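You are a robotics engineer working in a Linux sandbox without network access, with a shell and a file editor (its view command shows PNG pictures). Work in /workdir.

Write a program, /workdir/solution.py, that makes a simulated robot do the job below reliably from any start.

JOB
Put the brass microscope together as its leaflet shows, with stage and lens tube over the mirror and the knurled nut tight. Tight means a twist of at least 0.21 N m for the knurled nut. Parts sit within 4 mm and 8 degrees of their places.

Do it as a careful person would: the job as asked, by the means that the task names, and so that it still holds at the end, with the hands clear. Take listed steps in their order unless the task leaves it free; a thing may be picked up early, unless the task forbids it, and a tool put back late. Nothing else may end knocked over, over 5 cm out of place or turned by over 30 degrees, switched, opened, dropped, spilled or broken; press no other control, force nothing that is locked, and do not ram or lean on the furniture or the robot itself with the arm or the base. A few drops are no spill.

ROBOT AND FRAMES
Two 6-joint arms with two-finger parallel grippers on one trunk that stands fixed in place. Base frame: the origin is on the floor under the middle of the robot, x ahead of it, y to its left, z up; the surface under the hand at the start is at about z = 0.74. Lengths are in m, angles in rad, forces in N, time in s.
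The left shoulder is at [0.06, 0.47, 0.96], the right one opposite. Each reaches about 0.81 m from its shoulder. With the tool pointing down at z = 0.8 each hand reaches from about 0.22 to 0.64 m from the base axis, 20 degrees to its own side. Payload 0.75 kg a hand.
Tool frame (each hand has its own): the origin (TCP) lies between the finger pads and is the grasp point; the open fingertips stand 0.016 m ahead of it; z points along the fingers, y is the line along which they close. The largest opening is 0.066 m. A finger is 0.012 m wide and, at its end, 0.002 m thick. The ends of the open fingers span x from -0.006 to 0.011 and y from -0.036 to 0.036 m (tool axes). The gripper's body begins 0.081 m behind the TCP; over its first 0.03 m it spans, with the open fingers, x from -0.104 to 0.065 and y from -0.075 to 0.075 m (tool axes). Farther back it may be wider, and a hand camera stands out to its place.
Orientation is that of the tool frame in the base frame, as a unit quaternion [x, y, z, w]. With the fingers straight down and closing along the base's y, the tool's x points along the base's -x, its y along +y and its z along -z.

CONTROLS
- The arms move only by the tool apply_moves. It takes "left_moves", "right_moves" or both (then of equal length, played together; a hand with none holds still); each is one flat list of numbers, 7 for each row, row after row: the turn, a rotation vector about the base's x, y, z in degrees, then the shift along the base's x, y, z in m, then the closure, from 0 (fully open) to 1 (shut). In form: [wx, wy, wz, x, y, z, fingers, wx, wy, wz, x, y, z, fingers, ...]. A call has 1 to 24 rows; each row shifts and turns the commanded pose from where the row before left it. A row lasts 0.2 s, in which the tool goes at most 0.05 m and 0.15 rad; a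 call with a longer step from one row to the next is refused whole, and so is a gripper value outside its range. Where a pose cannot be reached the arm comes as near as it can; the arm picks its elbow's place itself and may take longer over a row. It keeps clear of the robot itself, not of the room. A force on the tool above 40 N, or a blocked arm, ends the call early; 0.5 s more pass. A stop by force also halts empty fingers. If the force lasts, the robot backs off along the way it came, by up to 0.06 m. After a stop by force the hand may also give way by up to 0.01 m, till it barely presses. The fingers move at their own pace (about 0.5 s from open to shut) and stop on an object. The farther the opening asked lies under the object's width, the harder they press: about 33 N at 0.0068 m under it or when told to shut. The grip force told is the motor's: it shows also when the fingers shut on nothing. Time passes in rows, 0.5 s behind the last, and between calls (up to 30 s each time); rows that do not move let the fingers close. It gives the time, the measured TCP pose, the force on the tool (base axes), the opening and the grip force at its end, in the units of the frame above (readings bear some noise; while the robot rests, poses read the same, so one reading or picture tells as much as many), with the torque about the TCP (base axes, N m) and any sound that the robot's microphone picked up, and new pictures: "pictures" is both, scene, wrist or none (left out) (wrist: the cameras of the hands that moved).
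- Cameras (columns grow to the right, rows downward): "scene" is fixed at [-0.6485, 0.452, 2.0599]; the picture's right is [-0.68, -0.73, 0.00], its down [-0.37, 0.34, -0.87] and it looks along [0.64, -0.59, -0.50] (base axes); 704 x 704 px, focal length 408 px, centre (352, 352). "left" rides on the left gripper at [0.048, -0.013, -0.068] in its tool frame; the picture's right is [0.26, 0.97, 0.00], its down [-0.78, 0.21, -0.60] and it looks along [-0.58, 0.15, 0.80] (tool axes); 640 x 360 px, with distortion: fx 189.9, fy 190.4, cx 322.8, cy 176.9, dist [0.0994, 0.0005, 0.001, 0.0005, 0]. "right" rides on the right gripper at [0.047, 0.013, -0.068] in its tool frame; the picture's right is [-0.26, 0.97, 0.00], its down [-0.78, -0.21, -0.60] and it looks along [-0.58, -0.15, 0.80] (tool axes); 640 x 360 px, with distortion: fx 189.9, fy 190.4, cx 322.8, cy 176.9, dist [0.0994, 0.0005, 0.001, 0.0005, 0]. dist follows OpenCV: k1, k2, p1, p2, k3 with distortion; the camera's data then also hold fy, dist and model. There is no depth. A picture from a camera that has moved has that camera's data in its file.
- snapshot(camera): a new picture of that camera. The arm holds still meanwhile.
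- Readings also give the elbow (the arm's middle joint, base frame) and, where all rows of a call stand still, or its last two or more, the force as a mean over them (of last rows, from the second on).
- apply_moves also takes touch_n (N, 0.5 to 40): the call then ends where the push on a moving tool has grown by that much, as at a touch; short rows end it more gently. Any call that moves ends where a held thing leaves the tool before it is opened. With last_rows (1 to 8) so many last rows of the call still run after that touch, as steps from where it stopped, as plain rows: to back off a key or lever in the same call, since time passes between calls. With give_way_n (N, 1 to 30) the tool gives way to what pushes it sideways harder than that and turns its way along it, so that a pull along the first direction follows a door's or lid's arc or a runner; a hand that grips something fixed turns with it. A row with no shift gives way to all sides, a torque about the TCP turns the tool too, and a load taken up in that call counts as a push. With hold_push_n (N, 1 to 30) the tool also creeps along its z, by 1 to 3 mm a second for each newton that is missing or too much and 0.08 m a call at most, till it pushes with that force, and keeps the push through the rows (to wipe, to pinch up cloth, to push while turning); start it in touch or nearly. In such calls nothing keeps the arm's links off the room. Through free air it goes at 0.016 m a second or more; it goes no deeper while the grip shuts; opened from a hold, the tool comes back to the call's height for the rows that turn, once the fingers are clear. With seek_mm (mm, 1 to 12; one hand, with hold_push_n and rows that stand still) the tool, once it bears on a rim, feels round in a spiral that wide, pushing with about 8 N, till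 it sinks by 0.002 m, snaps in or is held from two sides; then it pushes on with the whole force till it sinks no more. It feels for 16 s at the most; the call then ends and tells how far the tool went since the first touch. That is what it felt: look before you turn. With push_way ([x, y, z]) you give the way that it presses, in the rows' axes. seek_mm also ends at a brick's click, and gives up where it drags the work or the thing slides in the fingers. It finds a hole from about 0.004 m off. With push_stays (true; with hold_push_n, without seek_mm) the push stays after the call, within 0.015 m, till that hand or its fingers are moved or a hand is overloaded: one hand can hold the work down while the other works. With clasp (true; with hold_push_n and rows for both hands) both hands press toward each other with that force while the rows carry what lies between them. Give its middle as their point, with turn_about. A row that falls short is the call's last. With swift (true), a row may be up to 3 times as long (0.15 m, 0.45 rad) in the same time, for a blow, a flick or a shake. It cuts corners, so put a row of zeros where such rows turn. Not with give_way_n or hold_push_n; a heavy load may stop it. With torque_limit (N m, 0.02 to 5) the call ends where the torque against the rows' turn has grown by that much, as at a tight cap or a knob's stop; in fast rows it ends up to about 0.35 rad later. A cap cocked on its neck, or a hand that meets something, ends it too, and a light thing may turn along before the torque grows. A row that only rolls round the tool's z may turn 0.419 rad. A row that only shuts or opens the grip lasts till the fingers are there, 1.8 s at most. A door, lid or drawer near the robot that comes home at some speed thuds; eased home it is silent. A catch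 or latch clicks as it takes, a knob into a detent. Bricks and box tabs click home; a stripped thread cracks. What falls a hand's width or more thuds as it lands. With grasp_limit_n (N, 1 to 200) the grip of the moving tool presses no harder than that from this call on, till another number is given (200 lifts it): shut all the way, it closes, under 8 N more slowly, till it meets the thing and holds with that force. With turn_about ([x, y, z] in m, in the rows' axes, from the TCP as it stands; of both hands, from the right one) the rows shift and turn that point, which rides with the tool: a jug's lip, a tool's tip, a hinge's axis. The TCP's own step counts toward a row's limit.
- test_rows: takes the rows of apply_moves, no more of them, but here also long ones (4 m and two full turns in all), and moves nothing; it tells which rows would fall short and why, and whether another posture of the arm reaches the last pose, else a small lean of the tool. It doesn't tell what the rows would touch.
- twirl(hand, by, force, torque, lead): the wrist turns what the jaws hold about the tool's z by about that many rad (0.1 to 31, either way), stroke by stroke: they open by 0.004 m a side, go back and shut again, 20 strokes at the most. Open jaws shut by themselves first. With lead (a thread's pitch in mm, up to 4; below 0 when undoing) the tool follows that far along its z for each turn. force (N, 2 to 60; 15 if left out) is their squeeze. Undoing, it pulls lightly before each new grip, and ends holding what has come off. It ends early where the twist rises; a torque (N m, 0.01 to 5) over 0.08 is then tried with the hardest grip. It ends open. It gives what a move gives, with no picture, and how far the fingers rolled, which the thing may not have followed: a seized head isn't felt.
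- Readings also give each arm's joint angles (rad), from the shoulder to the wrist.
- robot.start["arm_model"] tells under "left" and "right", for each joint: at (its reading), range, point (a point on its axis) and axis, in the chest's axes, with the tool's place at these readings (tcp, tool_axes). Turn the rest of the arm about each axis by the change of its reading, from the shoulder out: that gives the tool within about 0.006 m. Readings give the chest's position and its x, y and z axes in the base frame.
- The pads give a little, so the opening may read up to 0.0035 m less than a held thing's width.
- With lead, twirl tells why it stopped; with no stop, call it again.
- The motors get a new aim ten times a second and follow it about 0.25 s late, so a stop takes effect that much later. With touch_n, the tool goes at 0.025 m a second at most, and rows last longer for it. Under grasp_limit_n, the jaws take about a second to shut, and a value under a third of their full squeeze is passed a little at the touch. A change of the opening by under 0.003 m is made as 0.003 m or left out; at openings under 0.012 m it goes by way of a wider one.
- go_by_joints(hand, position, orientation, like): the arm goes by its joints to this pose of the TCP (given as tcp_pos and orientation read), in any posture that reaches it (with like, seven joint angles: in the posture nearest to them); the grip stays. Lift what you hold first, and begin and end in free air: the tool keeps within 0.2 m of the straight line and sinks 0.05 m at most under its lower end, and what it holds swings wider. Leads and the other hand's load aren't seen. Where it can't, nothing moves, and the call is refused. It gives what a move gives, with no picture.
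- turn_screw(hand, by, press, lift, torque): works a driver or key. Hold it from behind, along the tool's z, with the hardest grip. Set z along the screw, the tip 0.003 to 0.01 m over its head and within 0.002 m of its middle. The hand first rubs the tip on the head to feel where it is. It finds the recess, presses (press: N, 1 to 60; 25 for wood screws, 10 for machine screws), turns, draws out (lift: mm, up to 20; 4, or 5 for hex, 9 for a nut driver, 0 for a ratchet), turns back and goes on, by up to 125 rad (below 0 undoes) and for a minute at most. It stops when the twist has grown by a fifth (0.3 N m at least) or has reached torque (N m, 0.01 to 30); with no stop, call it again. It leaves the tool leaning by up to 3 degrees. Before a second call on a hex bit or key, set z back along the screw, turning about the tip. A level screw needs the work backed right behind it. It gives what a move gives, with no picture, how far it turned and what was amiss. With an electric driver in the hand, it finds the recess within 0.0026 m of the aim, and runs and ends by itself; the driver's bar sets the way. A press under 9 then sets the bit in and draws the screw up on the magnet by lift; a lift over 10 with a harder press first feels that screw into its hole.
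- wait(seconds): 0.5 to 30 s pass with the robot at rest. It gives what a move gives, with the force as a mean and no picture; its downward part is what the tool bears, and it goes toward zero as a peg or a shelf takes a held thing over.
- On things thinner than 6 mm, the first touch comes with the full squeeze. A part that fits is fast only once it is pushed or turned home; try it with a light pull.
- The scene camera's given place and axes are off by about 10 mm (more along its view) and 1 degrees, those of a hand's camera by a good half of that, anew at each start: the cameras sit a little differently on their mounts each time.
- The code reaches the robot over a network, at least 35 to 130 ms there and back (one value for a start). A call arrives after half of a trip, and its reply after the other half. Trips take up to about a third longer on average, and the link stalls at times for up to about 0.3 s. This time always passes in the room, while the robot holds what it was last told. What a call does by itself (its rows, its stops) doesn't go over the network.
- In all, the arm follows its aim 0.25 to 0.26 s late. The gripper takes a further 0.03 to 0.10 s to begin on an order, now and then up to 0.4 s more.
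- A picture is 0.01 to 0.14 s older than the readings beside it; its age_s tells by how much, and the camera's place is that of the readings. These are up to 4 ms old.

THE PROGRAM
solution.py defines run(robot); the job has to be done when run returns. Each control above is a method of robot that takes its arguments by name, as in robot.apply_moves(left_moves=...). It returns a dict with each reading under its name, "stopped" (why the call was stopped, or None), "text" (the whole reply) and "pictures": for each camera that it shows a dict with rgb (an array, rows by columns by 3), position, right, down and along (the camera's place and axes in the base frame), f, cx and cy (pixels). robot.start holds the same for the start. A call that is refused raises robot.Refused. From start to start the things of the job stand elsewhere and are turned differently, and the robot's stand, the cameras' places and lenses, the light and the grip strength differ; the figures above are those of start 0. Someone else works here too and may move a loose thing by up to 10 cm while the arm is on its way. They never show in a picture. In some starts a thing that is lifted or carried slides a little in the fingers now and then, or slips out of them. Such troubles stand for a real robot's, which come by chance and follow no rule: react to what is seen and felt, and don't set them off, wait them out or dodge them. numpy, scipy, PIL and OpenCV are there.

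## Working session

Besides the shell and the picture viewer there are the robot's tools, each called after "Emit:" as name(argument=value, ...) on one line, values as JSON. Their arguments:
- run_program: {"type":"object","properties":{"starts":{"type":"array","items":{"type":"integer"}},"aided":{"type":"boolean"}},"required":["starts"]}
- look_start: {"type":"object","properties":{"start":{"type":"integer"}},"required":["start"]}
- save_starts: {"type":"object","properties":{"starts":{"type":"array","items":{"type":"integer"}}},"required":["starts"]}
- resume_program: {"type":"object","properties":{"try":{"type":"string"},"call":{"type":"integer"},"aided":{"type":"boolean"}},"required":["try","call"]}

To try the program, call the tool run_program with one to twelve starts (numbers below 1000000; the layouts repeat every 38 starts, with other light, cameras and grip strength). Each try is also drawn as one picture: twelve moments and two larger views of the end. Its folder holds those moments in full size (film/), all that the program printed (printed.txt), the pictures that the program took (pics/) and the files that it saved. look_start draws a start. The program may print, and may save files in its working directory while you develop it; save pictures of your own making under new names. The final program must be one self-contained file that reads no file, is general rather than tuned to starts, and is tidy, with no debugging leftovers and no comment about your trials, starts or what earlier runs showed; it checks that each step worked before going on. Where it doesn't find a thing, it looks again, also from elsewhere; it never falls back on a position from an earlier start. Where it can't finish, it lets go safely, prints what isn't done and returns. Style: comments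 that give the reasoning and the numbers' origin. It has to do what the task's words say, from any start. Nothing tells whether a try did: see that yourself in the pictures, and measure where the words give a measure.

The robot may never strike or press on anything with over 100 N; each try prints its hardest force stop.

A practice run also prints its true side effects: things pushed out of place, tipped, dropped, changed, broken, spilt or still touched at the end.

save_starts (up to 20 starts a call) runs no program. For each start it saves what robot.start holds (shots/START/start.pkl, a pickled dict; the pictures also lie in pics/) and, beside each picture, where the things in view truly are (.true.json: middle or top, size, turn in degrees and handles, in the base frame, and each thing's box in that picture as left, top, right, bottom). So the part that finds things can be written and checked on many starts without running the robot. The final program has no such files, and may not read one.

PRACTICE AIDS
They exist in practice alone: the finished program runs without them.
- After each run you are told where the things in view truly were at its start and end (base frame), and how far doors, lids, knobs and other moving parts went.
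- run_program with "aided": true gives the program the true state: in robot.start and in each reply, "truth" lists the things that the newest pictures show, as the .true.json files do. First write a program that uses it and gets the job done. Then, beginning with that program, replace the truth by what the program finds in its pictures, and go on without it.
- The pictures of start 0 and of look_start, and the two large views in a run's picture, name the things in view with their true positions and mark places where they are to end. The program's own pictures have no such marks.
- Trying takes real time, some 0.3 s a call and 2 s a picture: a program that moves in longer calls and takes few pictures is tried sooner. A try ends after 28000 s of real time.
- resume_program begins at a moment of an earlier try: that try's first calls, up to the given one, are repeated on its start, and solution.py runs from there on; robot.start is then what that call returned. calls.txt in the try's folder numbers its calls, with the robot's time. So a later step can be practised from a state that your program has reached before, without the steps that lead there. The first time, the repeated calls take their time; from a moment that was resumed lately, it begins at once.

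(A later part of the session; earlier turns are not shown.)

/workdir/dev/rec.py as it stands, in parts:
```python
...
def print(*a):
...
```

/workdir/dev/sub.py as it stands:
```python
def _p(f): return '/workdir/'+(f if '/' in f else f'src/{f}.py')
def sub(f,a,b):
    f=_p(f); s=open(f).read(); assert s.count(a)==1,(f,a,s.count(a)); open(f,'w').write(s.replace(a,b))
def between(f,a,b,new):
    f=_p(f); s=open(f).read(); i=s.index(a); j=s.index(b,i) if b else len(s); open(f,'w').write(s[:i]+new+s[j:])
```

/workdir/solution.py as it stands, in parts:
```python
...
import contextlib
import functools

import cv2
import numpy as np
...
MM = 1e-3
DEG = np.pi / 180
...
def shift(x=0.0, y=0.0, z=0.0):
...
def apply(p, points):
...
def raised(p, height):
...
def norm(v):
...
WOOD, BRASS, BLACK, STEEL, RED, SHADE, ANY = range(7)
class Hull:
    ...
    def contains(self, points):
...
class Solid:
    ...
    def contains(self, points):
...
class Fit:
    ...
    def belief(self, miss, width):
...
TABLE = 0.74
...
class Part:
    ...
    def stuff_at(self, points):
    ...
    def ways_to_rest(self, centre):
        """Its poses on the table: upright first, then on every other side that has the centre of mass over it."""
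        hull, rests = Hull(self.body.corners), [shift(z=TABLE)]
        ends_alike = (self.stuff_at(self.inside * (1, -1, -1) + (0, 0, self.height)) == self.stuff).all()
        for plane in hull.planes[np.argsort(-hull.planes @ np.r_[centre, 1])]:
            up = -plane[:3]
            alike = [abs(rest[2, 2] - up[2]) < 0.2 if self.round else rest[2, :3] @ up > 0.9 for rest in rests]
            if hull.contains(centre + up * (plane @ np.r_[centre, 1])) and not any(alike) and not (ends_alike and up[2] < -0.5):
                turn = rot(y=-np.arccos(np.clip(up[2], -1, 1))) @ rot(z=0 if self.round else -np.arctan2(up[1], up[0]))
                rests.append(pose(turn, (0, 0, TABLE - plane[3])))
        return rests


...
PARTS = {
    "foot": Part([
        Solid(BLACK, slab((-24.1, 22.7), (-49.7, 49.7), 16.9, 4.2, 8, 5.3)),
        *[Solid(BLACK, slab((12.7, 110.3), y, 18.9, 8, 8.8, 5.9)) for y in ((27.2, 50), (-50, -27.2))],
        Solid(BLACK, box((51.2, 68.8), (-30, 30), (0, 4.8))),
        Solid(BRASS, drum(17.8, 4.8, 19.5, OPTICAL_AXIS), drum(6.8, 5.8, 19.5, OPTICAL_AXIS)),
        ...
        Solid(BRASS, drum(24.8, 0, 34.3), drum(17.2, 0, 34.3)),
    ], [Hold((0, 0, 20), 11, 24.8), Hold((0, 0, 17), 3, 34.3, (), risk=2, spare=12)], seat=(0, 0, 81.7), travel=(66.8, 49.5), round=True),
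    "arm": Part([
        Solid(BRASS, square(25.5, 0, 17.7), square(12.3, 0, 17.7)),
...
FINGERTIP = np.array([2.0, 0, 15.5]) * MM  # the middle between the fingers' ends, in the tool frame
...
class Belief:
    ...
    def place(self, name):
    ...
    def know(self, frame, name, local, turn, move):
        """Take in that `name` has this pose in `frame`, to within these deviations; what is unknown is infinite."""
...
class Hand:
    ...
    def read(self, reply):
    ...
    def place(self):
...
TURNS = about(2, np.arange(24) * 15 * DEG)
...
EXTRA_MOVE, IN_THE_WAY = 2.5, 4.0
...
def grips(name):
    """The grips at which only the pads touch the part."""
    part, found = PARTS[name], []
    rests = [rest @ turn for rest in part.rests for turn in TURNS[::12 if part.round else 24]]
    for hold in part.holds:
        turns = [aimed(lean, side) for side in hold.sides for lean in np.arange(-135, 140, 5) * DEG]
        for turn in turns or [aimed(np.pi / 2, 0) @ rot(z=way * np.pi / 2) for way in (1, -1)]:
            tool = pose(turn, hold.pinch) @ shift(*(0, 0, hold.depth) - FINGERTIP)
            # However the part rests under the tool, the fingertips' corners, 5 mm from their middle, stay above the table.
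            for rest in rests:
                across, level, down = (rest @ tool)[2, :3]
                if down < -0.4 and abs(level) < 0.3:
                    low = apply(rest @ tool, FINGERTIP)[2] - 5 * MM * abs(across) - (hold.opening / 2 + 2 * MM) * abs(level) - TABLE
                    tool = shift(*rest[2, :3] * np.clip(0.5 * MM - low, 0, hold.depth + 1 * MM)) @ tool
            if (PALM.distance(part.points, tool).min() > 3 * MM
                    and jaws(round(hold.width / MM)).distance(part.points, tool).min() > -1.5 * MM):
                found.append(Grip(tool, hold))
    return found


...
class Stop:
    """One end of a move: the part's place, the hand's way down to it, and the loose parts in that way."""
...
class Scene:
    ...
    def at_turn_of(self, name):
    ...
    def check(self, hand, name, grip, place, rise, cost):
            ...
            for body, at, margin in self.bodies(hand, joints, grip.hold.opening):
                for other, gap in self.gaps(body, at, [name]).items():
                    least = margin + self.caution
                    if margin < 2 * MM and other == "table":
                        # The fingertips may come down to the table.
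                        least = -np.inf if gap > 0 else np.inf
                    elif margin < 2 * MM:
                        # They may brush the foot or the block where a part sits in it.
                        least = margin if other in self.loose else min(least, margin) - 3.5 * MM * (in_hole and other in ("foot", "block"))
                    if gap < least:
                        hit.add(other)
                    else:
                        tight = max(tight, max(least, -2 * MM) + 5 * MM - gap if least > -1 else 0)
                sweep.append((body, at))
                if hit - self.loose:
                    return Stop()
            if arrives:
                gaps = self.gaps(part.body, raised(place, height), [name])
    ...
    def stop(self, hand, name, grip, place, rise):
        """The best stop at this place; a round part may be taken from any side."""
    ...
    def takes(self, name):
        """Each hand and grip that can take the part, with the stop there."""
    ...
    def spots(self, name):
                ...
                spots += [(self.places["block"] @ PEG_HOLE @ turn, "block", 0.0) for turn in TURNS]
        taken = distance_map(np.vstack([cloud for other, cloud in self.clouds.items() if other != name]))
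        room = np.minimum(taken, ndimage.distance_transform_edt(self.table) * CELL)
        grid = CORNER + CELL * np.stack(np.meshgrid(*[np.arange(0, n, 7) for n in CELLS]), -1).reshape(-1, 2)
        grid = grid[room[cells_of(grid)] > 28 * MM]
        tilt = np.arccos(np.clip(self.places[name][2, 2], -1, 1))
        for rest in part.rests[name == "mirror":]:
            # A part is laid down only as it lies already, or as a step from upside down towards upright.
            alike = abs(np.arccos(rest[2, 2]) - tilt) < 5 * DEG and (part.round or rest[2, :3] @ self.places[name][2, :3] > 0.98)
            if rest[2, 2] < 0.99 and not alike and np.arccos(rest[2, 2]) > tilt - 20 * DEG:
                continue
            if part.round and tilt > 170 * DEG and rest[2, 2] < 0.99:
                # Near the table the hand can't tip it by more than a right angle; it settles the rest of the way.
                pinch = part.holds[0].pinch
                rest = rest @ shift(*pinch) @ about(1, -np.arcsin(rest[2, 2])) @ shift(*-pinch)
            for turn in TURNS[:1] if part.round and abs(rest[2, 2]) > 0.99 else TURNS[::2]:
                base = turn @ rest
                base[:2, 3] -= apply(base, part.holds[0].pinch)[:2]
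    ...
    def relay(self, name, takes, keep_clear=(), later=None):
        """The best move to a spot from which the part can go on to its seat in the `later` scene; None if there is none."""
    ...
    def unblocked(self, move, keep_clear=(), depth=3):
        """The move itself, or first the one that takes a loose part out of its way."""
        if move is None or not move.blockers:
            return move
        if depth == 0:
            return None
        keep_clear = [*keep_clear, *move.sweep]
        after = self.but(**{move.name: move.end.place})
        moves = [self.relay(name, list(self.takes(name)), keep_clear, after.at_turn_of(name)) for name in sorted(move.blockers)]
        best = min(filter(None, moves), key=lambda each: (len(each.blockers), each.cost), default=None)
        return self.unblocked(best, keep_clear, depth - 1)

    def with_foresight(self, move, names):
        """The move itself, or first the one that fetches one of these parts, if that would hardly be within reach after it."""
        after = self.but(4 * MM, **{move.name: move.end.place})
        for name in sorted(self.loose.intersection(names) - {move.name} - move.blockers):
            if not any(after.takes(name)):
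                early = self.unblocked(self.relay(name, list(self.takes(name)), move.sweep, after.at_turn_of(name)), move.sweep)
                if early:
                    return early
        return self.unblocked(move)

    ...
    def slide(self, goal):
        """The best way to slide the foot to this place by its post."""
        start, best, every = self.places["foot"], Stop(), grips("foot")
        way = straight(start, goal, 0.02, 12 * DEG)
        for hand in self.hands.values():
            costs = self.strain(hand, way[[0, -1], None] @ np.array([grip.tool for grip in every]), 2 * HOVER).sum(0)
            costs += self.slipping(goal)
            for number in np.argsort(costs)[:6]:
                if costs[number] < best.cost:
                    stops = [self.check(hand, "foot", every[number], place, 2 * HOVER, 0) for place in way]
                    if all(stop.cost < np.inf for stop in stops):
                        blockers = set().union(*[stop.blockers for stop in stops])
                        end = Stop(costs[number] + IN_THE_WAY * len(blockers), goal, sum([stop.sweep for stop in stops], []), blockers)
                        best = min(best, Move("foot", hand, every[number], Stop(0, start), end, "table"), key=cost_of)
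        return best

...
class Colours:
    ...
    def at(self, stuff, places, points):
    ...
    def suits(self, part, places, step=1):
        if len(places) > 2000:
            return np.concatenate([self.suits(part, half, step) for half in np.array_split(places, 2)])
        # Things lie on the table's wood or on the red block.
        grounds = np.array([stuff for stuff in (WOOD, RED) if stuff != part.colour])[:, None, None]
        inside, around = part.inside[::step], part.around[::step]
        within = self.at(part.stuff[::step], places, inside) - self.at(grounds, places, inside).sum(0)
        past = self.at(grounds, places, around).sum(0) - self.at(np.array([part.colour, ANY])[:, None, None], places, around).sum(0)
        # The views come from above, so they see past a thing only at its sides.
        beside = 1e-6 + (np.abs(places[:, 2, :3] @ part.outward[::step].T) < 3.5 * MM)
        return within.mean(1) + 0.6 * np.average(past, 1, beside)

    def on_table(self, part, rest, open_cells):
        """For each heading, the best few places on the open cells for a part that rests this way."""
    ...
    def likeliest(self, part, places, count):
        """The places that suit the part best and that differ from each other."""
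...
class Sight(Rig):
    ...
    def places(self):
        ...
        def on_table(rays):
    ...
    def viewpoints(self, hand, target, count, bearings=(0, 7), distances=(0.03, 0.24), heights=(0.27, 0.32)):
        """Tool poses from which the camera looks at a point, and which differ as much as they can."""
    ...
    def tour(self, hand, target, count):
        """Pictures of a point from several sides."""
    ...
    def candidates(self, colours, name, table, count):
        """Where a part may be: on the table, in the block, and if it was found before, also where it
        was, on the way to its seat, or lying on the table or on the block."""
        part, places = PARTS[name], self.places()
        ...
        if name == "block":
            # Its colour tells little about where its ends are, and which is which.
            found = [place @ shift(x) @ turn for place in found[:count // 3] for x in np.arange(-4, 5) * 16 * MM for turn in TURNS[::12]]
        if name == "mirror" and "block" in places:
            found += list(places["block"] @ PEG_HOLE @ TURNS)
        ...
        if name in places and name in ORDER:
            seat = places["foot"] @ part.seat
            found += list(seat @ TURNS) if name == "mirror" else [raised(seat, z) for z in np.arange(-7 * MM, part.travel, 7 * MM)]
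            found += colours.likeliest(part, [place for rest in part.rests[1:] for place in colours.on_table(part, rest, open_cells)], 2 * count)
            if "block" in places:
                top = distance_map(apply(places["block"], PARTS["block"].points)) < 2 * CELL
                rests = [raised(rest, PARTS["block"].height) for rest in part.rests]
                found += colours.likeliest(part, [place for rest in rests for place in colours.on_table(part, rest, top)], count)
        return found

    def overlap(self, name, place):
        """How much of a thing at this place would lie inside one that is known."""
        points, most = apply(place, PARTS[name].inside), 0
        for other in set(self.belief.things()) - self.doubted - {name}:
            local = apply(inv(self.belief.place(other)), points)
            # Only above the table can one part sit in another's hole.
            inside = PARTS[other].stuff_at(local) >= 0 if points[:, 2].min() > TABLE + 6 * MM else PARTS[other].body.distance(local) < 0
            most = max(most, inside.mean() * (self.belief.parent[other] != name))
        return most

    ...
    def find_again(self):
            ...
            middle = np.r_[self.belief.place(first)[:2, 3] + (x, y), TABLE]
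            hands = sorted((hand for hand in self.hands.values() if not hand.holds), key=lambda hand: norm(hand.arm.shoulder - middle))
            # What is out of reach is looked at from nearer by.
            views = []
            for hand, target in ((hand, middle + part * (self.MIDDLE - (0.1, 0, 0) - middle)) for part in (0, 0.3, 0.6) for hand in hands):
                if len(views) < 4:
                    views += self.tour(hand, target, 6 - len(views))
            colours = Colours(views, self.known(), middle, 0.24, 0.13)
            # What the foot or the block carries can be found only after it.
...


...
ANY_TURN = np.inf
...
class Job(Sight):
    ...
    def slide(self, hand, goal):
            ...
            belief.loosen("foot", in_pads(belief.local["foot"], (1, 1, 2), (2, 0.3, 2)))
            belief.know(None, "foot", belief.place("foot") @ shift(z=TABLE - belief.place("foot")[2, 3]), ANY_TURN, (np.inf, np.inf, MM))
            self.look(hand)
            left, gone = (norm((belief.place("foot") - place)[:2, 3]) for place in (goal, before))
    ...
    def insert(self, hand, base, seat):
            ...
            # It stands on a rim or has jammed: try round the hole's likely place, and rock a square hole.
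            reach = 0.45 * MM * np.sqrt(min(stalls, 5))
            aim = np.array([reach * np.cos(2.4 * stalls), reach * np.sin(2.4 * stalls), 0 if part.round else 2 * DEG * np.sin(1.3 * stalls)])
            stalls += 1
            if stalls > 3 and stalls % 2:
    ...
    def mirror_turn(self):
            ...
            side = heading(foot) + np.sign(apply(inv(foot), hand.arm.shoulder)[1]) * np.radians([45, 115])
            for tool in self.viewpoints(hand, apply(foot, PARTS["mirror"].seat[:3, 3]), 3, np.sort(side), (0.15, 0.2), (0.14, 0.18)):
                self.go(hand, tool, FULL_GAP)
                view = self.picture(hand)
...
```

```bash
cd /workdir; export OMP_NUM_THREADS=1 OPENBLAS_NUM_THREADS=1; python3 - <<'EOF'
exec(open('dev/sub.py').read())
sub('d_parts',"""            if hull.contains(centre + up * (plane @ np.r_[centre, 1])) and not any(alike) and not (ends_alike and up[2] < -0.5):
""","""            stable = hull.contains(centre + up * (plane @ np.r_[centre, 1]))
            if stable and not any(alike) and not (ends_alike and up[2] < -0.5):
""")
sub('d_parts',"risk=2, spare=12)], seat=(0, 0, 81.7)","risk=2, spare=12)],\n        seat=(0, 0, 81.7)")
sub('h_plan',"""                    low = apply(rest @ tool, FINGERTIP)[2] - 5 * MM * abs(across) - (hold.opening / 2 + 2 * MM) * abs(level) - TABLE
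""","""                    low = apply(rest @ tool, FINGERTIP)[2] - TABLE
                    low -= 5 * MM * abs(across) + (hold.opening / 2 + 2 * MM) * abs(level)
""")
sub('h_plan',"""                        least = margin if other in self.loose else min(least, margin) - 3.5 * MM * (in_hole and other in ("foot", "block"))
""","""                        brush = 3.5 * MM * (in_hole and other in ("foot", "block"))
                        least = margin if other in self.loose else min(least, margin) - brush
""")
sub('h_plan',"""            alike = abs(np.arccos(rest[2, 2]) - tilt) < 5 * DEG and (part.round or rest[2, :3] @ self.places[name][2, :3] > 0.98)
""","""            alike = (abs(np.arccos(rest[2, 2]) - tilt) < 5 * DEG
                     and (part.round or rest[2, :3] @ self.places[name][2, :3] > 0.98))
""")
sub('h_plan',"""        moves = [self.relay(name, list(self.takes(name)), keep_clear, after.at_turn_of(name)) for name in sorted(move.blockers)]
""","""        moves = [self.relay(name, list(self.takes(name)), keep_clear, after.at_turn_of(name))
                 for name in sorted(move.blockers)]
""")
sub('h_plan',"The move itself, or first the one that fetches one of these parts, if that would hardly be within reach after it.","The move itself, or first one that fetches any of these parts that would hardly be within reach after it.")
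sub('h_plan',"""                early = self.unblocked(self.relay(name, list(self.takes(name)), move.sweep, after.at_turn_of(name)), move.sweep)
""","""                early = self.relay(name, list(self.takes(name)), move.sweep, after.at_turn_of(name))
                early = self.unblocked(early, move.sweep)
""")
sub('h_plan',"""                        end = Stop(costs[number] + IN_THE_WAY * len(blockers), goal, sum([stop.sweep for stop in stops], []), blockers)
""","""                        sweep = sum([stop.sweep for stop in stops], [])
                        end = Stop(costs[number] + IN_THE_WAY * len(blockers), goal, sweep, blockers)
""")
sub('i_find',"""        past = self.at(grounds, places, around).sum(0) - self.at(np.array([part.colour, ANY])[:, None, None], places, around).sum(0)
""","""        own = np.array([part.colour, ANY])[:, None, None]
        past = self.at(grounds, places, around).sum(0) - self.at(own, places, around).sum(0)
""")
sub('j_sight',"""for place in found[:count // 3] for x in np.arange(-4, 5) * 16 * MM for turn in TURNS[::12]]""","""for place in found[:count // 3]
                     for x in np.arange(-4, 5) * 16 * MM for turn in TURNS[::12]]""")
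sub('j_sight',"""            seat = places["foot"] @ part.seat
            found += list(seat @ TURNS) if name == "mirror" else [raised(seat, z) for z in np.arange(-7 * MM, part.travel, 7 * MM)]
            found += colours.likeliest(part, [place for rest in part.rests[1:] for place in colours.on_table(part, rest, open_cells)], 2 * count)
""","""            seat, heights = places["foot"] @ part.seat, np.arange(-7 * MM, part.travel, 7 * MM)
            found += list(seat @ TURNS) if name == "mirror" else [raised(seat, height) for height in heights]
            lying = [place for rest in part.rests[1:] for place in colours.on_table(part, rest, open_cells)]
            found += colours.likeliest(part, lying, 2 * count)
""")
sub('j_sight',"""                rests = [raised(rest, PARTS["block"].height) for rest in part.rests]
                found += colours.likeliest(part, [place for rest in rests for place in colours.on_table(part, rest, top)], count)
""","""                rests = [raised(rest, PARTS["block"].height) for rest in part.rests]
                lying = [place for rest in rests for place in colours.on_table(part, rest, top)]
                found += colours.likeliest(part, lying, count)
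""")
sub('j_sight',"""        points, most = apply(place, PARTS[name].inside), 0
""","""        points, most = apply(place, PARTS[name].inside), 0
        # Only above the table can one part sit in another's hole.
        aloft = points[:, 2].min() > TABLE + 6 * MM
""")
sub('j_sight',"""            # Only above the table can one part sit in another's hole.
            inside = PARTS[other].stuff_at(local) >= 0 if points[:, 2].min() > TABLE + 6 * MM else""","""            inside = PARTS[other].stuff_at(local) >= 0 if aloft else""")
sub('j_sight',"""            hands = sorted((hand for hand in self.hands.values() if not hand.holds), key=lambda hand: norm(hand.arm.shoulder - middle))
""","""            hands = sorted((hand for hand in self.hands.values() if not hand.holds),
                           key=lambda hand: norm(hand.arm.shoulder - middle))
""")
sub('j_sight',"""            for hand, target in ((hand, middle + part * (self.MIDDLE - (0.1, 0, 0) - middle)) for part in (0, 0.3, 0.6) for hand in hands):
                if len(views) < 4:
                    views += self.tour(hand, target, 6 - len(views))
""","""            for part, hand in itertools.product((0, 0.3, 0.6), hands):
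                if len(views) < 4:
                    views += self.tour(hand, middle + part * (self.MIDDLE - (0.1, 0, 0) - middle), 6 - len(views))
""")
sub('a_math',"import functools\n","import functools\nimport itertools\n")
sub('k_job',"""            belief.know(None, "foot", belief.place("foot") @ shift(z=TABLE - belief.place("foot")[2, 3]), ANY_TURN, (np.inf, np.inf, MM))
""","""            standing = belief.place("foot") @ shift(z=TABLE - belief.place("foot")[2, 3])
            belief.know(None, "foot", standing, ANY_TURN, (np.inf, np.inf, MM))
""")
sub('k_job',"""            reach = 0.45 * MM * np.sqrt(min(stalls, 5))
            aim = np.array([reach * np.cos(2.4 * stalls), reach * np.sin(2.4 * stalls), 0 if part.round else 2 * DEG * np.sin(1.3 * stalls)])
""","""            # Steps of 2.4 rad, the golden angle, spread the tries evenly.
            reach, rock = 0.45 * MM * np.sqrt(min(stalls, 5)), 0 if part.round else 2 * DEG * np.sin(1.3 * stalls)
            aim = np.array([reach * np.cos(2.4 * stalls), reach * np.sin(2.4 * stalls), rock])
""")
sub('k_job',"""            for tool in self.viewpoints(hand, apply(foot, PARTS["mirror"].seat[:3, 3]), 3, np.sort(side), (0.15, 0.2), (0.14, 0.18)):
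""","""            peg = apply(foot, PARTS["mirror"].seat[:3, 3])
            for tool in self.viewpoints(hand, peg, 3, np.sort(side), (0.15, 0.2), (0.14, 0.18)):
""")
EOF
sh dev/final.sh; cp solution.py dev/final_v1.py; cp -r src dev/src_v12; python3 -c "
import time; t=time.time(); exec(open('/workdir/solution.py').read()); print('import',time.time()-t)"
```

```text
2556 solution.py
used once: ['run']
undefined: []
attributes never read: []
longest lines [126, 126, 126, 126, 127] 0
import 0.7411794662475586
```

Emit:
run_program(starts=[3827,4102,4339,4606,4875,5145,5413,5680,5947,6214,6481,6754])

```text
start 3827: the program ran to its end; ended at 1297 s after 876 calls; force stops 0; side effects: none; picture: runs/040_start3827/film.png
truly, at the start (base frame, m): swivel mirror middle [0.312, -0.223, 0.784], turned -56.0 degrees; microscope stage middle [0.298, 0.172, 0.749], turned 53.0 degrees; brass column middle [0.267, 0.042, 0.757], turned -66.0 degrees; microscope arm middle [0.55, 0.169, 0.752], turned 57.0 degrees; lens tube middle [0.284, -0.113, 0.795], turned 10.0 degrees; black eyepiece middle [0.5, 0.07, 0.756], turned 0.0 degrees; knurled nut middle [0.494, -0.184, 0.747], turned 158.0 degrees; microscope foot middle [0.412, -0.015, 0.814], turned -90.0 degrees; red plug middle [0.374, -0.397, 0.747], turned 0.0 degrees; optics block middle [0.365, -0.205, 0.757], turned -71.0 degrees; blue plug middle [0.324, -0.457, 0.747], turned 0.0 degrees; yellow plug middle [0.269, -0.452, 0.747], turned 0.0 degrees; telegraph set middle [0.522, -0.665, 0.813], turned -90.0 degrees; microscope leaflet middle [0.712, -0.013, 0.873], turned -89.0 degrees
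truly, at the end (base frame, m): swivel mirror middle [0.35, -0.029, 0.77], turned -102.0 degrees; microscope stage middle [0.37, -0.034, 0.813], turned -103.0 degrees; brass column middle [0.409, -0.042, 0.839], turned -94.0 degrees; microscope arm middle [0.378, -0.036, 0.868], turned -103.0 degrees; lens tube middle [0.35, -0.029, 0.879], turned 15.0 degrees; black eyepiece middle [0.35, -0.029, 0.931], turned -19.0 degrees; knurled nut middle [0.409, -0.043, 0.881], turned 159.0 degrees; yellow plug middle [0.269, -0.452, 0.747], turned 0.0 degrees; blue plug middle [0.324, -0.457, 0.747], turned 0.0 degrees; green plug middle [0.219, -0.407, 0.747], turned 0.0 degrees; red plug middle [0.374, -0.397, 0.747], turned 0.0 degrees; optics block middle [0.368, -0.203, 0.757], turned -71.0 degrees; telegraph set middle [0.522, -0.665, 0.813], turned -90.0 degrees
A step failed: the stage isn't where it was.
The microscope is put together; its nut held against 0.34 N m.

start 4102: the program ran to its end; ended at 1202 s after 858 calls; force stops 0; side effects: none; picture: runs/040_start4102/film.png
truly, at the start (base frame, m): swivel mirror middle [0.455, 0.078, 0.784], turned -22.0 degrees; microscope stage middle [0.3, 0.116, 0.749], turned -131.0 degrees; brass column middle [0.574, 0.219, 0.757], turned 152.0 degrees; microscope arm middle [0.306, 0.448, 0.752], turned 103.0 degrees; lens tube middle [0.461, -0.074, 0.795], turned -72.0 degrees; black eyepiece middle [0.544, -0.028, 0.756], turned 36.0 degrees; knurled nut middle [0.38, -0.007, 0.747], turned 22.0 degrees; microscope foot middle [0.408, 0.246, 0.814], turned -45.0 degrees; optics block middle [0.489, 0.122, 0.757], turned -37.0 degrees; microscope leaflet middle [0.659, 0.409,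 0.873], turned -45.0 degrees; green plug middle [0.549, -0.168, 0.747], turned 45.0 degrees
truly, at the end (base frame, m): swivel mirror middle [0.396, 0.234, 0.77], turned -48.0 degrees; microscope stage middle [0.41, 0.248, 0.813], turned -45.0 degrees; brass column middle [0.438, 0.276, 0.839], turned 128.0 degrees; microscope arm middle [0.416, 0.254, 0.868], turned -45.0 degrees; lens tube middle [0.396, 0.235, 0.879], turned -13.0 degrees; black eyepiece middle [0.396, 0.235, 0.931], turned 107.0 degrees; knurled nut middle [0.438, 0.276, 0.881], turned 28.0 degrees; microscope foot middle [0.408, 0.246, 0.814], turned -45.0 degrees; microscope leaflet middle [0.659, 0.409, 0.873], turned -45.0 degrees
A step failed: the tube has missed its place.
A step failed: the eyepiece has tipped between the pads.
The microscope is put together; its nut held against 0.36 N m.

start 4339: the program ran to its end; ended at 1311 s after 840 calls; force stops 0; side effects: none; picture: runs/040_start4339/film.png
truly, at the start (base frame, m): swivel mirror middle [0.464, -0.192, 0.784], turned -81.0 degrees; microscope stage middle [0.56, -0.005, 0.749], turned -104.0 degrees; brass column middle [0.294, -0.019, 0.757], turned -28.0 degrees; microscope arm middle [0.56, 0.12, 0.752], turned -64.0 degrees; lens tube middle [0.272, -0.303, 0.795], turned 28.0 degrees; black eyepiece middle [0.292, -0.077, 0.756], turned -22.0 degrees; knurled nut middle [0.368, -0.242, 0.747], turned -6.0 degrees; red plug middle [0.374, -0.397, 0.747], turned 0.0 degrees; blue plug middle [0.324, -0.457, 0.747], turned 0.0 degrees; yellow plug middle [0.269, -0.452, 0.747], turned 0.0 degrees; green plug middle [0.219, -0.407, 0.747], turned 0.0 degrees; optics block middle [0.519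, -0.198, 0.757], turned -96.0 degrees; telegraph set middle [0.522, -0.665, 0.813], turned -90.0 degrees; microscope foot middle [0.412, -0.015, 0.814], turned -90.0 degrees
truly, at the end (base frame, m): swivel mirror middle [0.374, -0.095, 0.77], turned -90.0 degrees; microscope stage middle [0.394, -0.095, 0.813], turned -90.0 degrees; brass column middle [0.434, -0.095, 0.839], turned -47.0 degrees; microscope arm middle [0.402, -0.095, 0.868], turned -90.0 degrees; lens tube middle [0.374, -0.096, 0.879], turned 41.0 degrees; black eyepiece middle [0.374, -0.095, 0.931], turned 91.0 degrees; knurled nut middle [0.434, -0.095, 0.881], turned -27.0 degrees; yellow plug middle [0.269, -0.452, 0.747], turned 0.0 degrees; blue plug middle [0.324, -0.457, 0.747], turned 0.0 degrees; green plug middle [0.219, -0.407, 0.747], turned 0.0 degrees; red plug middle [0.374, -0.397, 0.747], turned 0.0 degrees; telegraph set middle [0.522, -0.665, 0.813], turned -90.0 degrees; optics block middle [0.518, -0.198, 0.757], turned -96.0 degrees
The microscope is put together; its nut held against 0.34 N m.

start 4606: the program ran to its end; ended at 1208 s after 866 calls; force stops 0; side effects: none; picture: runs/040_start4606/film.png
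truly, at the start (base frame, m): swivel mirror middle [0.406, -0.019, 0.784], turned -76.0 degrees; microscope stage middle [0.305, 0.162, 0.749], turned 135.0 degrees; brass column middle [0.267, -0.207, 0.757], turned -62.0 degrees; microscope arm middle [0.59, 0.257, 0.752], turned 62.0 degrees; lens tube middle [0.591, -0.116, 0.795], turned 8.0 degrees; black eyepiece middle [0.619, -0.025, 0.756], turned -117.0 degrees; knurled nut middle [0.39, -0.13, 0.747], turned -95.0 degrees; red plug middle [0.424, -0.297, 0.747], turned 0.0 degrees; blue plug middle [0.374, -0.357, 0.747], turned 0.0 degrees; yellow plug middle [0.319, -0.352, 0.747], turned 0.0 degrees; green plug middle [0.269, -0.307, 0.747], turned 0.0 degrees; optics block middle [0.462, -0.019, 0.757], turned -91.0 degrees; microscope foot middle [0.463, 0.085, 0.814], turned -90.0 degrees; telegraph set middle [0.572, -0.565, 0.813], turned -90.0 degrees
truly, at the end (base frame, m): swivel mirror middle [0.428, 0.136, 0.77], turned -87.0 degrees; microscope stage middle [0.448, 0.137, 0.813], turned -87.0 degrees; brass column middle [0.488, 0.138, 0.839], turned -20.0 degrees; microscope arm middle [0.456, 0.137, 0.868], turned -88.0 degrees; lens tube middle [0.428, 0.135, 0.879], turned 64.0 degrees; black eyepiece middle [0.428, 0.136, 0.931], turned -118.0 degrees; knurled nut middle [0.488, 0.138, 0.881], turned -166.0 degrees; yellow plug middle [0.319, -0.352, 0.747], turned 0.0 degrees; blue plug middle [0.374, -0.357, 0.747], turned 0.0 degrees; green plug middle [0.269, -0.307, 0.747], turned 0.0 degrees; red plug middle [0.424, -0.297, 0.747], turned 0.0 degrees; telegraph set middle [0.572, -0.565, 0.813], turned -90.0 degrees
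The microscope is put together; its nut held against 0.32 N m.

start 4875: the program ran to its end; ended at 1316 s after 826 calls; force stops 0; side effects: none; picture: runs/040_start4875/film.png
truly, at the start (base frame, m): swivel mirror middle [0.346, -0.029, 0.784], turned -64.0 degrees; microscope stage middle [0.52, 0.254, 0.749], turned -100.0 degrees; brass column middle [0.279, 0.201, 0.757], turned -127.0 degrees; microscope arm middle [0.582, -0.04, 0.752], turned 40.0 degrees; lens tube middle [0.276, -0.171, 0.795], turned 175.0 degrees; black eyepiece middle [0.352, -0.09, 0.756], turned 70.0 degrees; knurled nut middle [0.264, 0.024, 0.747], turned -137.0 degrees; optics block middle [0.401, -0.018, 0.757], turned -79.0 degrees; green plug middle [0.269, -0.257, 0.747], turned 0.0 degrees; red plug middle [0.424, -0.247, 0.747], turned 0.0 degrees; microscope foot middle [0.463, 0.135, 0.814], turned -90.0 degrees; yellow plug middle [0.319, -0.302, 0.747], turned 0.0 degrees; blue plug middle [0.374, -0.307, 0.747], turned 0.0 degrees
truly, at the end (base frame, m): swivel mirror middle [0.427, 0.135, 0.77], turned -92.0 degrees; microscope stage middle [0.447, 0.135, 0.813], turned -91.0 degrees; brass column middle [0.487, 0.134, 0.839], turned -56.0 degrees; microscope arm middle [0.455, 0.134, 0.868], turned -91.0 degrees; lens tube middle [0.427, 0.135, 0.879], turned -172.0 degrees; black eyepiece middle [0.427, 0.135, 0.931], turned 87.0 degrees; knurled nut middle [0.487, 0.134, 0.881], turned -136.0 degrees; yellow plug middle [0.319, -0.302, 0.747], turned 0.0 degrees; blue plug middle [0.374, -0.307, 0.747], turned 0.0 degrees; green plug middle [0.269, -0.257, 0.747], turned 0.0 degrees; red plug middle [0.424, -0.247, 0.747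], turned 0.0 degrees; telegraph set middle [0.572, -0.515, 0.813], turned -90.0 degrees
The microscope is put together; its nut held against 0.34 N m.

start 5145: the program ran to its end; ended at 1205 s after 820 calls; force stops 0; side effects: none; picture: runs/040_start5145/film.png
truly, at the start (base frame, m): swivel mirror middle [0.361, -0.097, 0.784], turned -100.0 degrees; microscope stage middle [0.323, 0.128, 0.749], turned -97.0 degrees; brass column middle [0.495, 0.129, 0.757], turned 74.0 degrees; microscope arm middle [0.346, 0.26, 0.752], turned 139.0 degrees; lens tube middle [0.592, -0.068, 0.795], turned -131.0 degrees; black eyepiece middle [0.467, -0.23, 0.756], turned 170.0 degrees; knurled nut middle [0.313, 0.037, 0.747], turned -70.0 degrees; optics block middle [0.412, -0.121, 0.757], turned -115.0 degrees; microscope foot middle [0.463, 0.035, 0.814], turned -90.0 degrees; green plug middle [0.269, -0.357, 0.747], turned 0.0 degrees; red plug middle [0.424, -0.347, 0.747], turned 0.0 degrees; yellow plug middle [0.319, -0.402, 0.747], turned 0.0 degrees; blue plug middle [0.374, -0.407, 0.747], turned 0.0 degrees; microscope leaflet middle [0.738, 0.027, 0.873], turned -88.0 degrees
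truly, at the end (base frame, m): swivel mirror middle [0.299, 0.013, 0.77], turned -88.0 degrees; microscope stage middle [0.319, 0.013, 0.813], turned -88.0 degrees; brass column middle [0.358, 0.015, 0.839], turned 51.0 degrees; microscope arm middle [0.327, 0.014, 0.868], turned -88.0 degrees; lens tube middle [0.299, 0.013, 0.879], turned -121.0 degrees; black eyepiece middle [0.299, 0.013, 0.931], turned -163.0 degrees; knurled nut middle [0.358, 0.015, 0.881], turned -94.0 degrees; yellow plug middle [0.319, -0.402, 0.747], turned 0.0 degrees; green plug middle [0.269, -0.357, 0.747], turned 0.0 degrees; blue plug middle [0.374, -0.407, 0.747], turned 0.0 degrees; red plug middle [0.424, -0.347, 0.747], turned 0.0 degrees; telegraph set middle [0.572, -0.615, 0.813], turned -90.0 degrees; optics block middle [0.412, -0.121, 0.757], turned -115.0 degrees
The microscope is put together; its nut held against 0.34 N m.

start 5413: the program ran to its end; ended at 1122 s after 767 calls; force stops 0; side effects: none; picture: runs/040_start5413/film.png
truly, at the start (base frame, m): swivel mirror middle [0.414, -0.053, 0.784], turned -81.0 degrees; microscope stage middle [0.331, 0.286, 0.749], turned -43.0 degrees; brass column middle [0.572, 0.106, 0.757], turned -80.0 degrees; microscope arm middle [0.579, 0.273, 0.752], turned 13.0 degrees; lens tube middle [0.311, -0.012, 0.795], turned -47.0 degrees; black eyepiece middle [0.566, 0.016, 0.756], turned 15.0 degrees; knurled nut middle [0.352, -0.198, 0.747], turned -107.0 degrees; microscope foot middle [0.463, 0.135, 0.814], turned -90.0 degrees; optics block middle [0.47, -0.058, 0.757], turned -96.0 degrees; green plug middle [0.269, -0.257, 0.747], turned 0.0 degrees; yellow plug middle [0.319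, -0.302, 0.747], turned 0.0 degrees; red plug middle [0.424, -0.247, 0.747], turned 0.0 degrees; microscope leaflet middle [0.733, 0.105, 0.873], turned -88.0 degrees; blue plug middle [0.374, -0.307, 0.747], turned 0.0 degrees
truly, at the end (base frame, m): swivel mirror middle [0.348, 0.082, 0.77], turned -54.0 degrees; microscope stage middle [0.365, 0.092, 0.813], turned -57.0 degrees; brass column middle [0.398, 0.113, 0.839], turned 162.0 degrees; microscope arm middle [0.372, 0.097, 0.868], turned -57.0 degrees; lens tube middle [0.349, 0.081, 0.879], turned -28.0 degrees; black eyepiece middle [0.349, 0.081, 0.931], turned -9.0 degrees; knurled nut middle [0.399, 0.114, 0.881], turned -47.0 degrees; yellow plug middle [0.319, -0.302, 0.747], turned 0.0 degrees; blue plug middle [0.374, -0.307, 0.747], turned 0.0 degrees; green plug middle [0.269, -0.257, 0.747], turned 0.0 degrees; red plug middle [0.424, -0.247, 0.747], turned 0.0 degrees; telegraph set middle [0.572, -0.515, 0.813], turned -90.0 degrees
The microscope is put together; its nut held against 0.34 N m.

start 5680: the program ran to its end; ended at 1202 s after 745 calls; force stops 0; side effects: none; picture: runs/040_start5680/film.png
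truly, at the start (base frame, m): swivel mirror middle [0.52, -0.106, 0.784], turned -73.0 degrees; microscope stage middle [0.433, 0.279, 0.749], turned 11.0 degrees; brass column middle [0.581, 0.088, 0.757], turned -92.0 degrees; microscope arm middle [0.578, 0.251, 0.752], turned -178.0 degrees; lens tube middle [0.299, -0.157, 0.795], turned 78.0 degrees; black eyepiece middle [0.563, 0.159, 0.756], turned -59.0 degrees; knurled nut middle [0.342, 0.119, 0.747], turned -125.0 degrees; red plug middle [0.424, -0.297, 0.747], turned 0.0 degrees; green plug middle [0.269, -0.307, 0.747], turned 0.0 degrees; microscope foot middle [0.463, 0.085, 0.814], turned -90.0 degrees; optics block middle [0.576, -0.104, 0.757], turned -88.0 degrees; yellow plug middle [0.319, -0.352, 0.747], turned 0.0 degrees; blue plug middle [0.374, -0.357, 0.747], turned 0.0 degrees
truly, at the end (base frame, m): swivel mirror middle [0.341, 0.014, 0.77], turned -72.0 degrees; microscope stage middle [0.36, 0.02, 0.813], turned -71.0 degrees; brass column middle [0.398, 0.033, 0.839], turned -119.0 degrees; microscope arm middle [0.368, 0.023, 0.868], turned -71.0 degrees; lens tube middle [0.341, 0.013, 0.879], turned 62.0 degrees; black eyepiece middle [0.341, 0.013, 0.931], turned -81.0 degrees; knurled nut middle [0.398, 0.033, 0.881], turned 146.0 degrees; yellow plug middle [0.319, -0.352, 0.747], turned 0.0 degrees; blue plug middle [0.374, -0.357, 0.747], turned 0.0 degrees; green plug middle [0.269, -0.307, 0.747], turned 0.0 degrees; red plug middle [0.424, -0.297, 0.747], turned 0.0 degrees; telegraph set middle [0.572, -0.565, 0.813], turned -90.0 degrees
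The microscope is put together; its nut held against 0.36 N m.

start 5947: the program ran to its end; ended at 1331 s after 805 calls; force stops 0; side effects: none; picture: runs/040_start5947/film.png
truly, at the start (base frame, m): swivel mirror middle [0.498, 0.011, 0.784], turned -68.0 degrees; microscope stage middle [0.443, 0.366, 0.749], turned -169.0 degrees; brass column middle [0.342, -0.122, 0.757], turned -177.0 degrees; microscope arm middle [0.596, 0.364, 0.752], turned -140.0 degrees; lens tube middle [0.317, 0.062, 0.795], turned -177.0 degrees; black eyepiece middle [0.334, -0.035, 0.756], turned -7.0 degrees; knurled nut middle [0.569, -0.129, 0.747], turned -51.0 degrees; microscope foot middle [0.463, 0.185, 0.814], turned -90.0 degrees; green plug middle [0.269, -0.207, 0.747], turned 0.0 degrees; yellow plug middle [0.319, -0.252, 0.747], turned 0.0 degrees; optics block middle [0.553, 0.018, 0.757], turned -83.0 degrees; red plug middle [0.424, -0.197, 0.747], turned 0.0 degrees; blue plug middle [0.374, -0.257, 0.747], turned 0.0 degrees
truly, at the end (base frame, m): swivel mirror middle [0.446, 0.186, 0.77], turned -90.0 degrees; microscope stage middle [0.466, 0.186, 0.813], turned -89.0 degrees; brass column middle [0.506, 0.187, 0.839], turned 175.0 degrees; microscope arm middle [0.474, 0.186, 0.868], turned -89.0 degrees; lens tube middle [0.446, 0.186, 0.879], turned -162.0 degrees; black eyepiece middle [0.446, 0.186, 0.931], turned 7.0 degrees; knurled nut middle [0.506, 0.187, 0.881], turned 24.0 degrees; yellow plug middle [0.319, -0.252, 0.747], turned 0.0 degrees; blue plug middle [0.374, -0.257, 0.747], turned 0.0 degrees; green plug middle [0.269, -0.207, 0.747], turned 0.0 degrees; telegraph set middle [0.572, -0.465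, 0.813], turned -90.0 degrees; red plug middle [0.424, -0.197, 0.747], turned 0.0 degrees; microscope foot middle [0.463, 0.186, 0.814], turned -89.0 degrees
The microscope is put together; its nut held against 0.33 N m.

start 6214: the program did not end by itself; ended at 108 s after 42 calls; force stops 0; side effects: none; picture: runs/040_start6214/film.png
truly, at the start (base frame, m): swivel mirror middle [0.407, -0.113, 0.784], turned -80.0 degrees; microscope stage middle [0.44, 0.213, 0.749], turned -118.0 degrees; brass column middle [0.324, -0.141, 0.757], turned 41.0 degrees; microscope arm middle [0.606, 0.143, 0.752], turned 122.0 degrees; lens tube middle [0.367, -0.274, 0.795], turned 141.0 degrees; black eyepiece middle [0.649, -0.08, 0.756], turned 172.0 degrees; knurled nut middle [0.365, -0.036, 0.747], turned 162.0 degrees; green plug middle [0.319, -0.357, 0.747], turned 0.0 degrees; yellow plug middle [0.369, -0.402, 0.747], turned 0.0 degrees; red plug middle [0.474, -0.347, 0.747], turned 0.0 degrees; blue plug middle [0.424, -0.407, 0.747], turned 0.0 degrees; optics block middle [0.463, -0.118, 0.757], turned -95.0 degrees; microscope foot middle [0.513, 0.035, 0.814], turned -90.0 degrees
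truly, at the end (base frame, m): swivel mirror middle [0.407, -0.113, 0.784], turned -80.0 degrees; microscope stage middle [0.44, 0.213, 0.749], turned -118.0 degrees; brass column middle [0.324, -0.141, 0.757], turned 41.0 degrees; microscope arm middle [0.606, 0.143, 0.752], turned 122.0 degrees; lens tube middle [0.367, -0.274, 0.795], turned 141.0 degrees; black eyepiece middle [0.649, -0.08, 0.756], turned 172.0 degrees; knurled nut middle [0.365, -0.036, 0.747], turned 162.0 degrees; optics block middle [0.463, -0.118, 0.757], turned -95.0 degrees; microscope foot middle [0.513, 0.035, 0.814], turned -90.0 degrees; green plug middle [0.319, -0.357, 0.747], turned 0.0 degrees; red plug middle [0.474, -0.347, 0.747], turned 0.0 degrees; yellow plug middle [0.369, -0.402, 0.747], turned 0.0 degrees; blue plug middle [0.424, -0.407, 0.747], turned 0.0 degrees

start 6481: the program ran to its end; ended at 1209 s after 841 calls; force stops 0; side effects: none; picture: runs/040_start6481/film.png
truly, at the start (base frame, m): swivel mirror middle [0.394, -0.185, 0.784], turned -75.0 degrees; microscope stage middle [0.302, 0.144, 0.749], turned -32.0 degrees; brass column middle [0.302, -0.049, 0.757], turned 117.0 degrees; microscope arm middle [0.369, -0.111, 0.752], turned 90.0 degrees; lens tube middle [0.574, -0.189, 0.795], turned 173.0 degrees; black eyepiece middle [0.575, 0.054, 0.756], turned 160.0 degrees; knurled nut middle [0.354, -0.025, 0.747], turned 164.0 degrees; optics block middle [0.45, -0.185, 0.757], turned -90.0 degrees; microscope foot middle [0.462, -0.015, 0.814], turned -90.0 degrees; red plug middle [0.424, -0.397, 0.747], turned 0.0 degrees; green plug middle [0.269, -0.407, 0.747], turned 0.0 degrees; yellow plug middle [0.319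, -0.452, 0.747], turned 0.0 degrees; blue plug middle [0.374, -0.457, 0.747], turned 0.0 degrees
truly, at the end (base frame, m): swivel mirror middle [0.41, 0.09, 0.77], turned -58.0 degrees; microscope stage middle [0.427, 0.101, 0.813], turned -58.0 degrees; brass column middle [0.461, 0.122, 0.839], turned 143.0 degrees; microscope arm middle [0.434, 0.105, 0.868], turned -58.0 degrees; lens tube middle [0.411, 0.09, 0.879], turned -170.0 degrees; black eyepiece middle [0.411, 0.09, 0.931], turned 128.0 degrees; knurled nut middle [0.461, 0.122, 0.881], turned 163.0 degrees; green plug middle [0.269, -0.407, 0.747], turned 0.0 degrees; yellow plug middle [0.319, -0.452, 0.747], turned 0.0 degrees; blue plug middle [0.374, -0.457, 0.747], turned 0.0 degrees; red plug middle [0.424, -0.397, 0.747], turned 0.0 degrees; optics block middle [0.45, -0.185, 0.757], turned -90.0 degrees; telegraph set middle [0.572, -0.665, 0.813], turned -90.0 degrees
A step failed: the stage slipped out of the fingers.
The microscope is put together; its nut held against 0.33 N m.

start 6754: the program ran to its end; ended at 1107 s after 796 calls; force stops 0; side effects: none; picture: runs/040_start6754/film.png
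truly, at the start (base frame, m): swivel mirror middle [0.38, -0.109, 0.784], turned -76.0 degrees; microscope stage middle [0.37, 0.205, 0.749], turned -34.0 degrees; brass column middle [0.63, 0.116, 0.757], turned 96.0 degrees; microscope arm middle [0.504, 0.237, 0.752], turned -23.0 degrees; lens tube middle [0.396, -0.022, 0.795], turned -128.0 degrees; black eyepiece middle [0.636, -0.092, 0.756], turned 126.0 degrees; knurled nut middle [0.304, -0.017, 0.747], turned 121.0 degrees; optics block middle [0.436, -0.11, 0.757], turned -91.0 degrees; green plug middle [0.319, -0.307, 0.747], turned 0.0 degrees; yellow plug middle [0.369, -0.352, 0.747], turned 0.0 degrees; red plug middle [0.474, -0.297, 0.747], turned 0.0 degrees; blue plug middle [0.424, -0.357, 0.747], turned 0.0 degrees; microscope foot middle [0.513, 0.085, 0.814], turned -90.0 degrees
truly, at the end (base frame, m): swivel mirror middle [0.335, 0.068, 0.77], turned -91.0 degrees; microscope stage middle [0.355, 0.068, 0.813], turned -89.0 degrees; brass column middle [0.394, 0.068, 0.839], turned 10.0 degrees; microscope arm middle [0.363, 0.068, 0.868], turned -90.0 degrees; lens tube middle [0.335, 0.068, 0.879], turned -139.0 degrees; black eyepiece middle [0.335, 0.068, 0.931], turned 156.0 degrees; knurled nut middle [0.395, 0.068, 0.881], turned -174.0 degrees; yellow plug middle [0.369, -0.352, 0.747], turned 0.0 degrees; green plug middle [0.319, -0.307, 0.747], turned 0.0 degrees; blue plug middle [0.424, -0.357, 0.747], turned 0.0 degrees; red plug middle [0.474, -0.297, 0.747], turned 0.0 degrees; telegraph set middle [0.622, -0.565, 0.813], turned -90.0 degrees
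The microscope is put together; its nut held against 0.34 N m.
```

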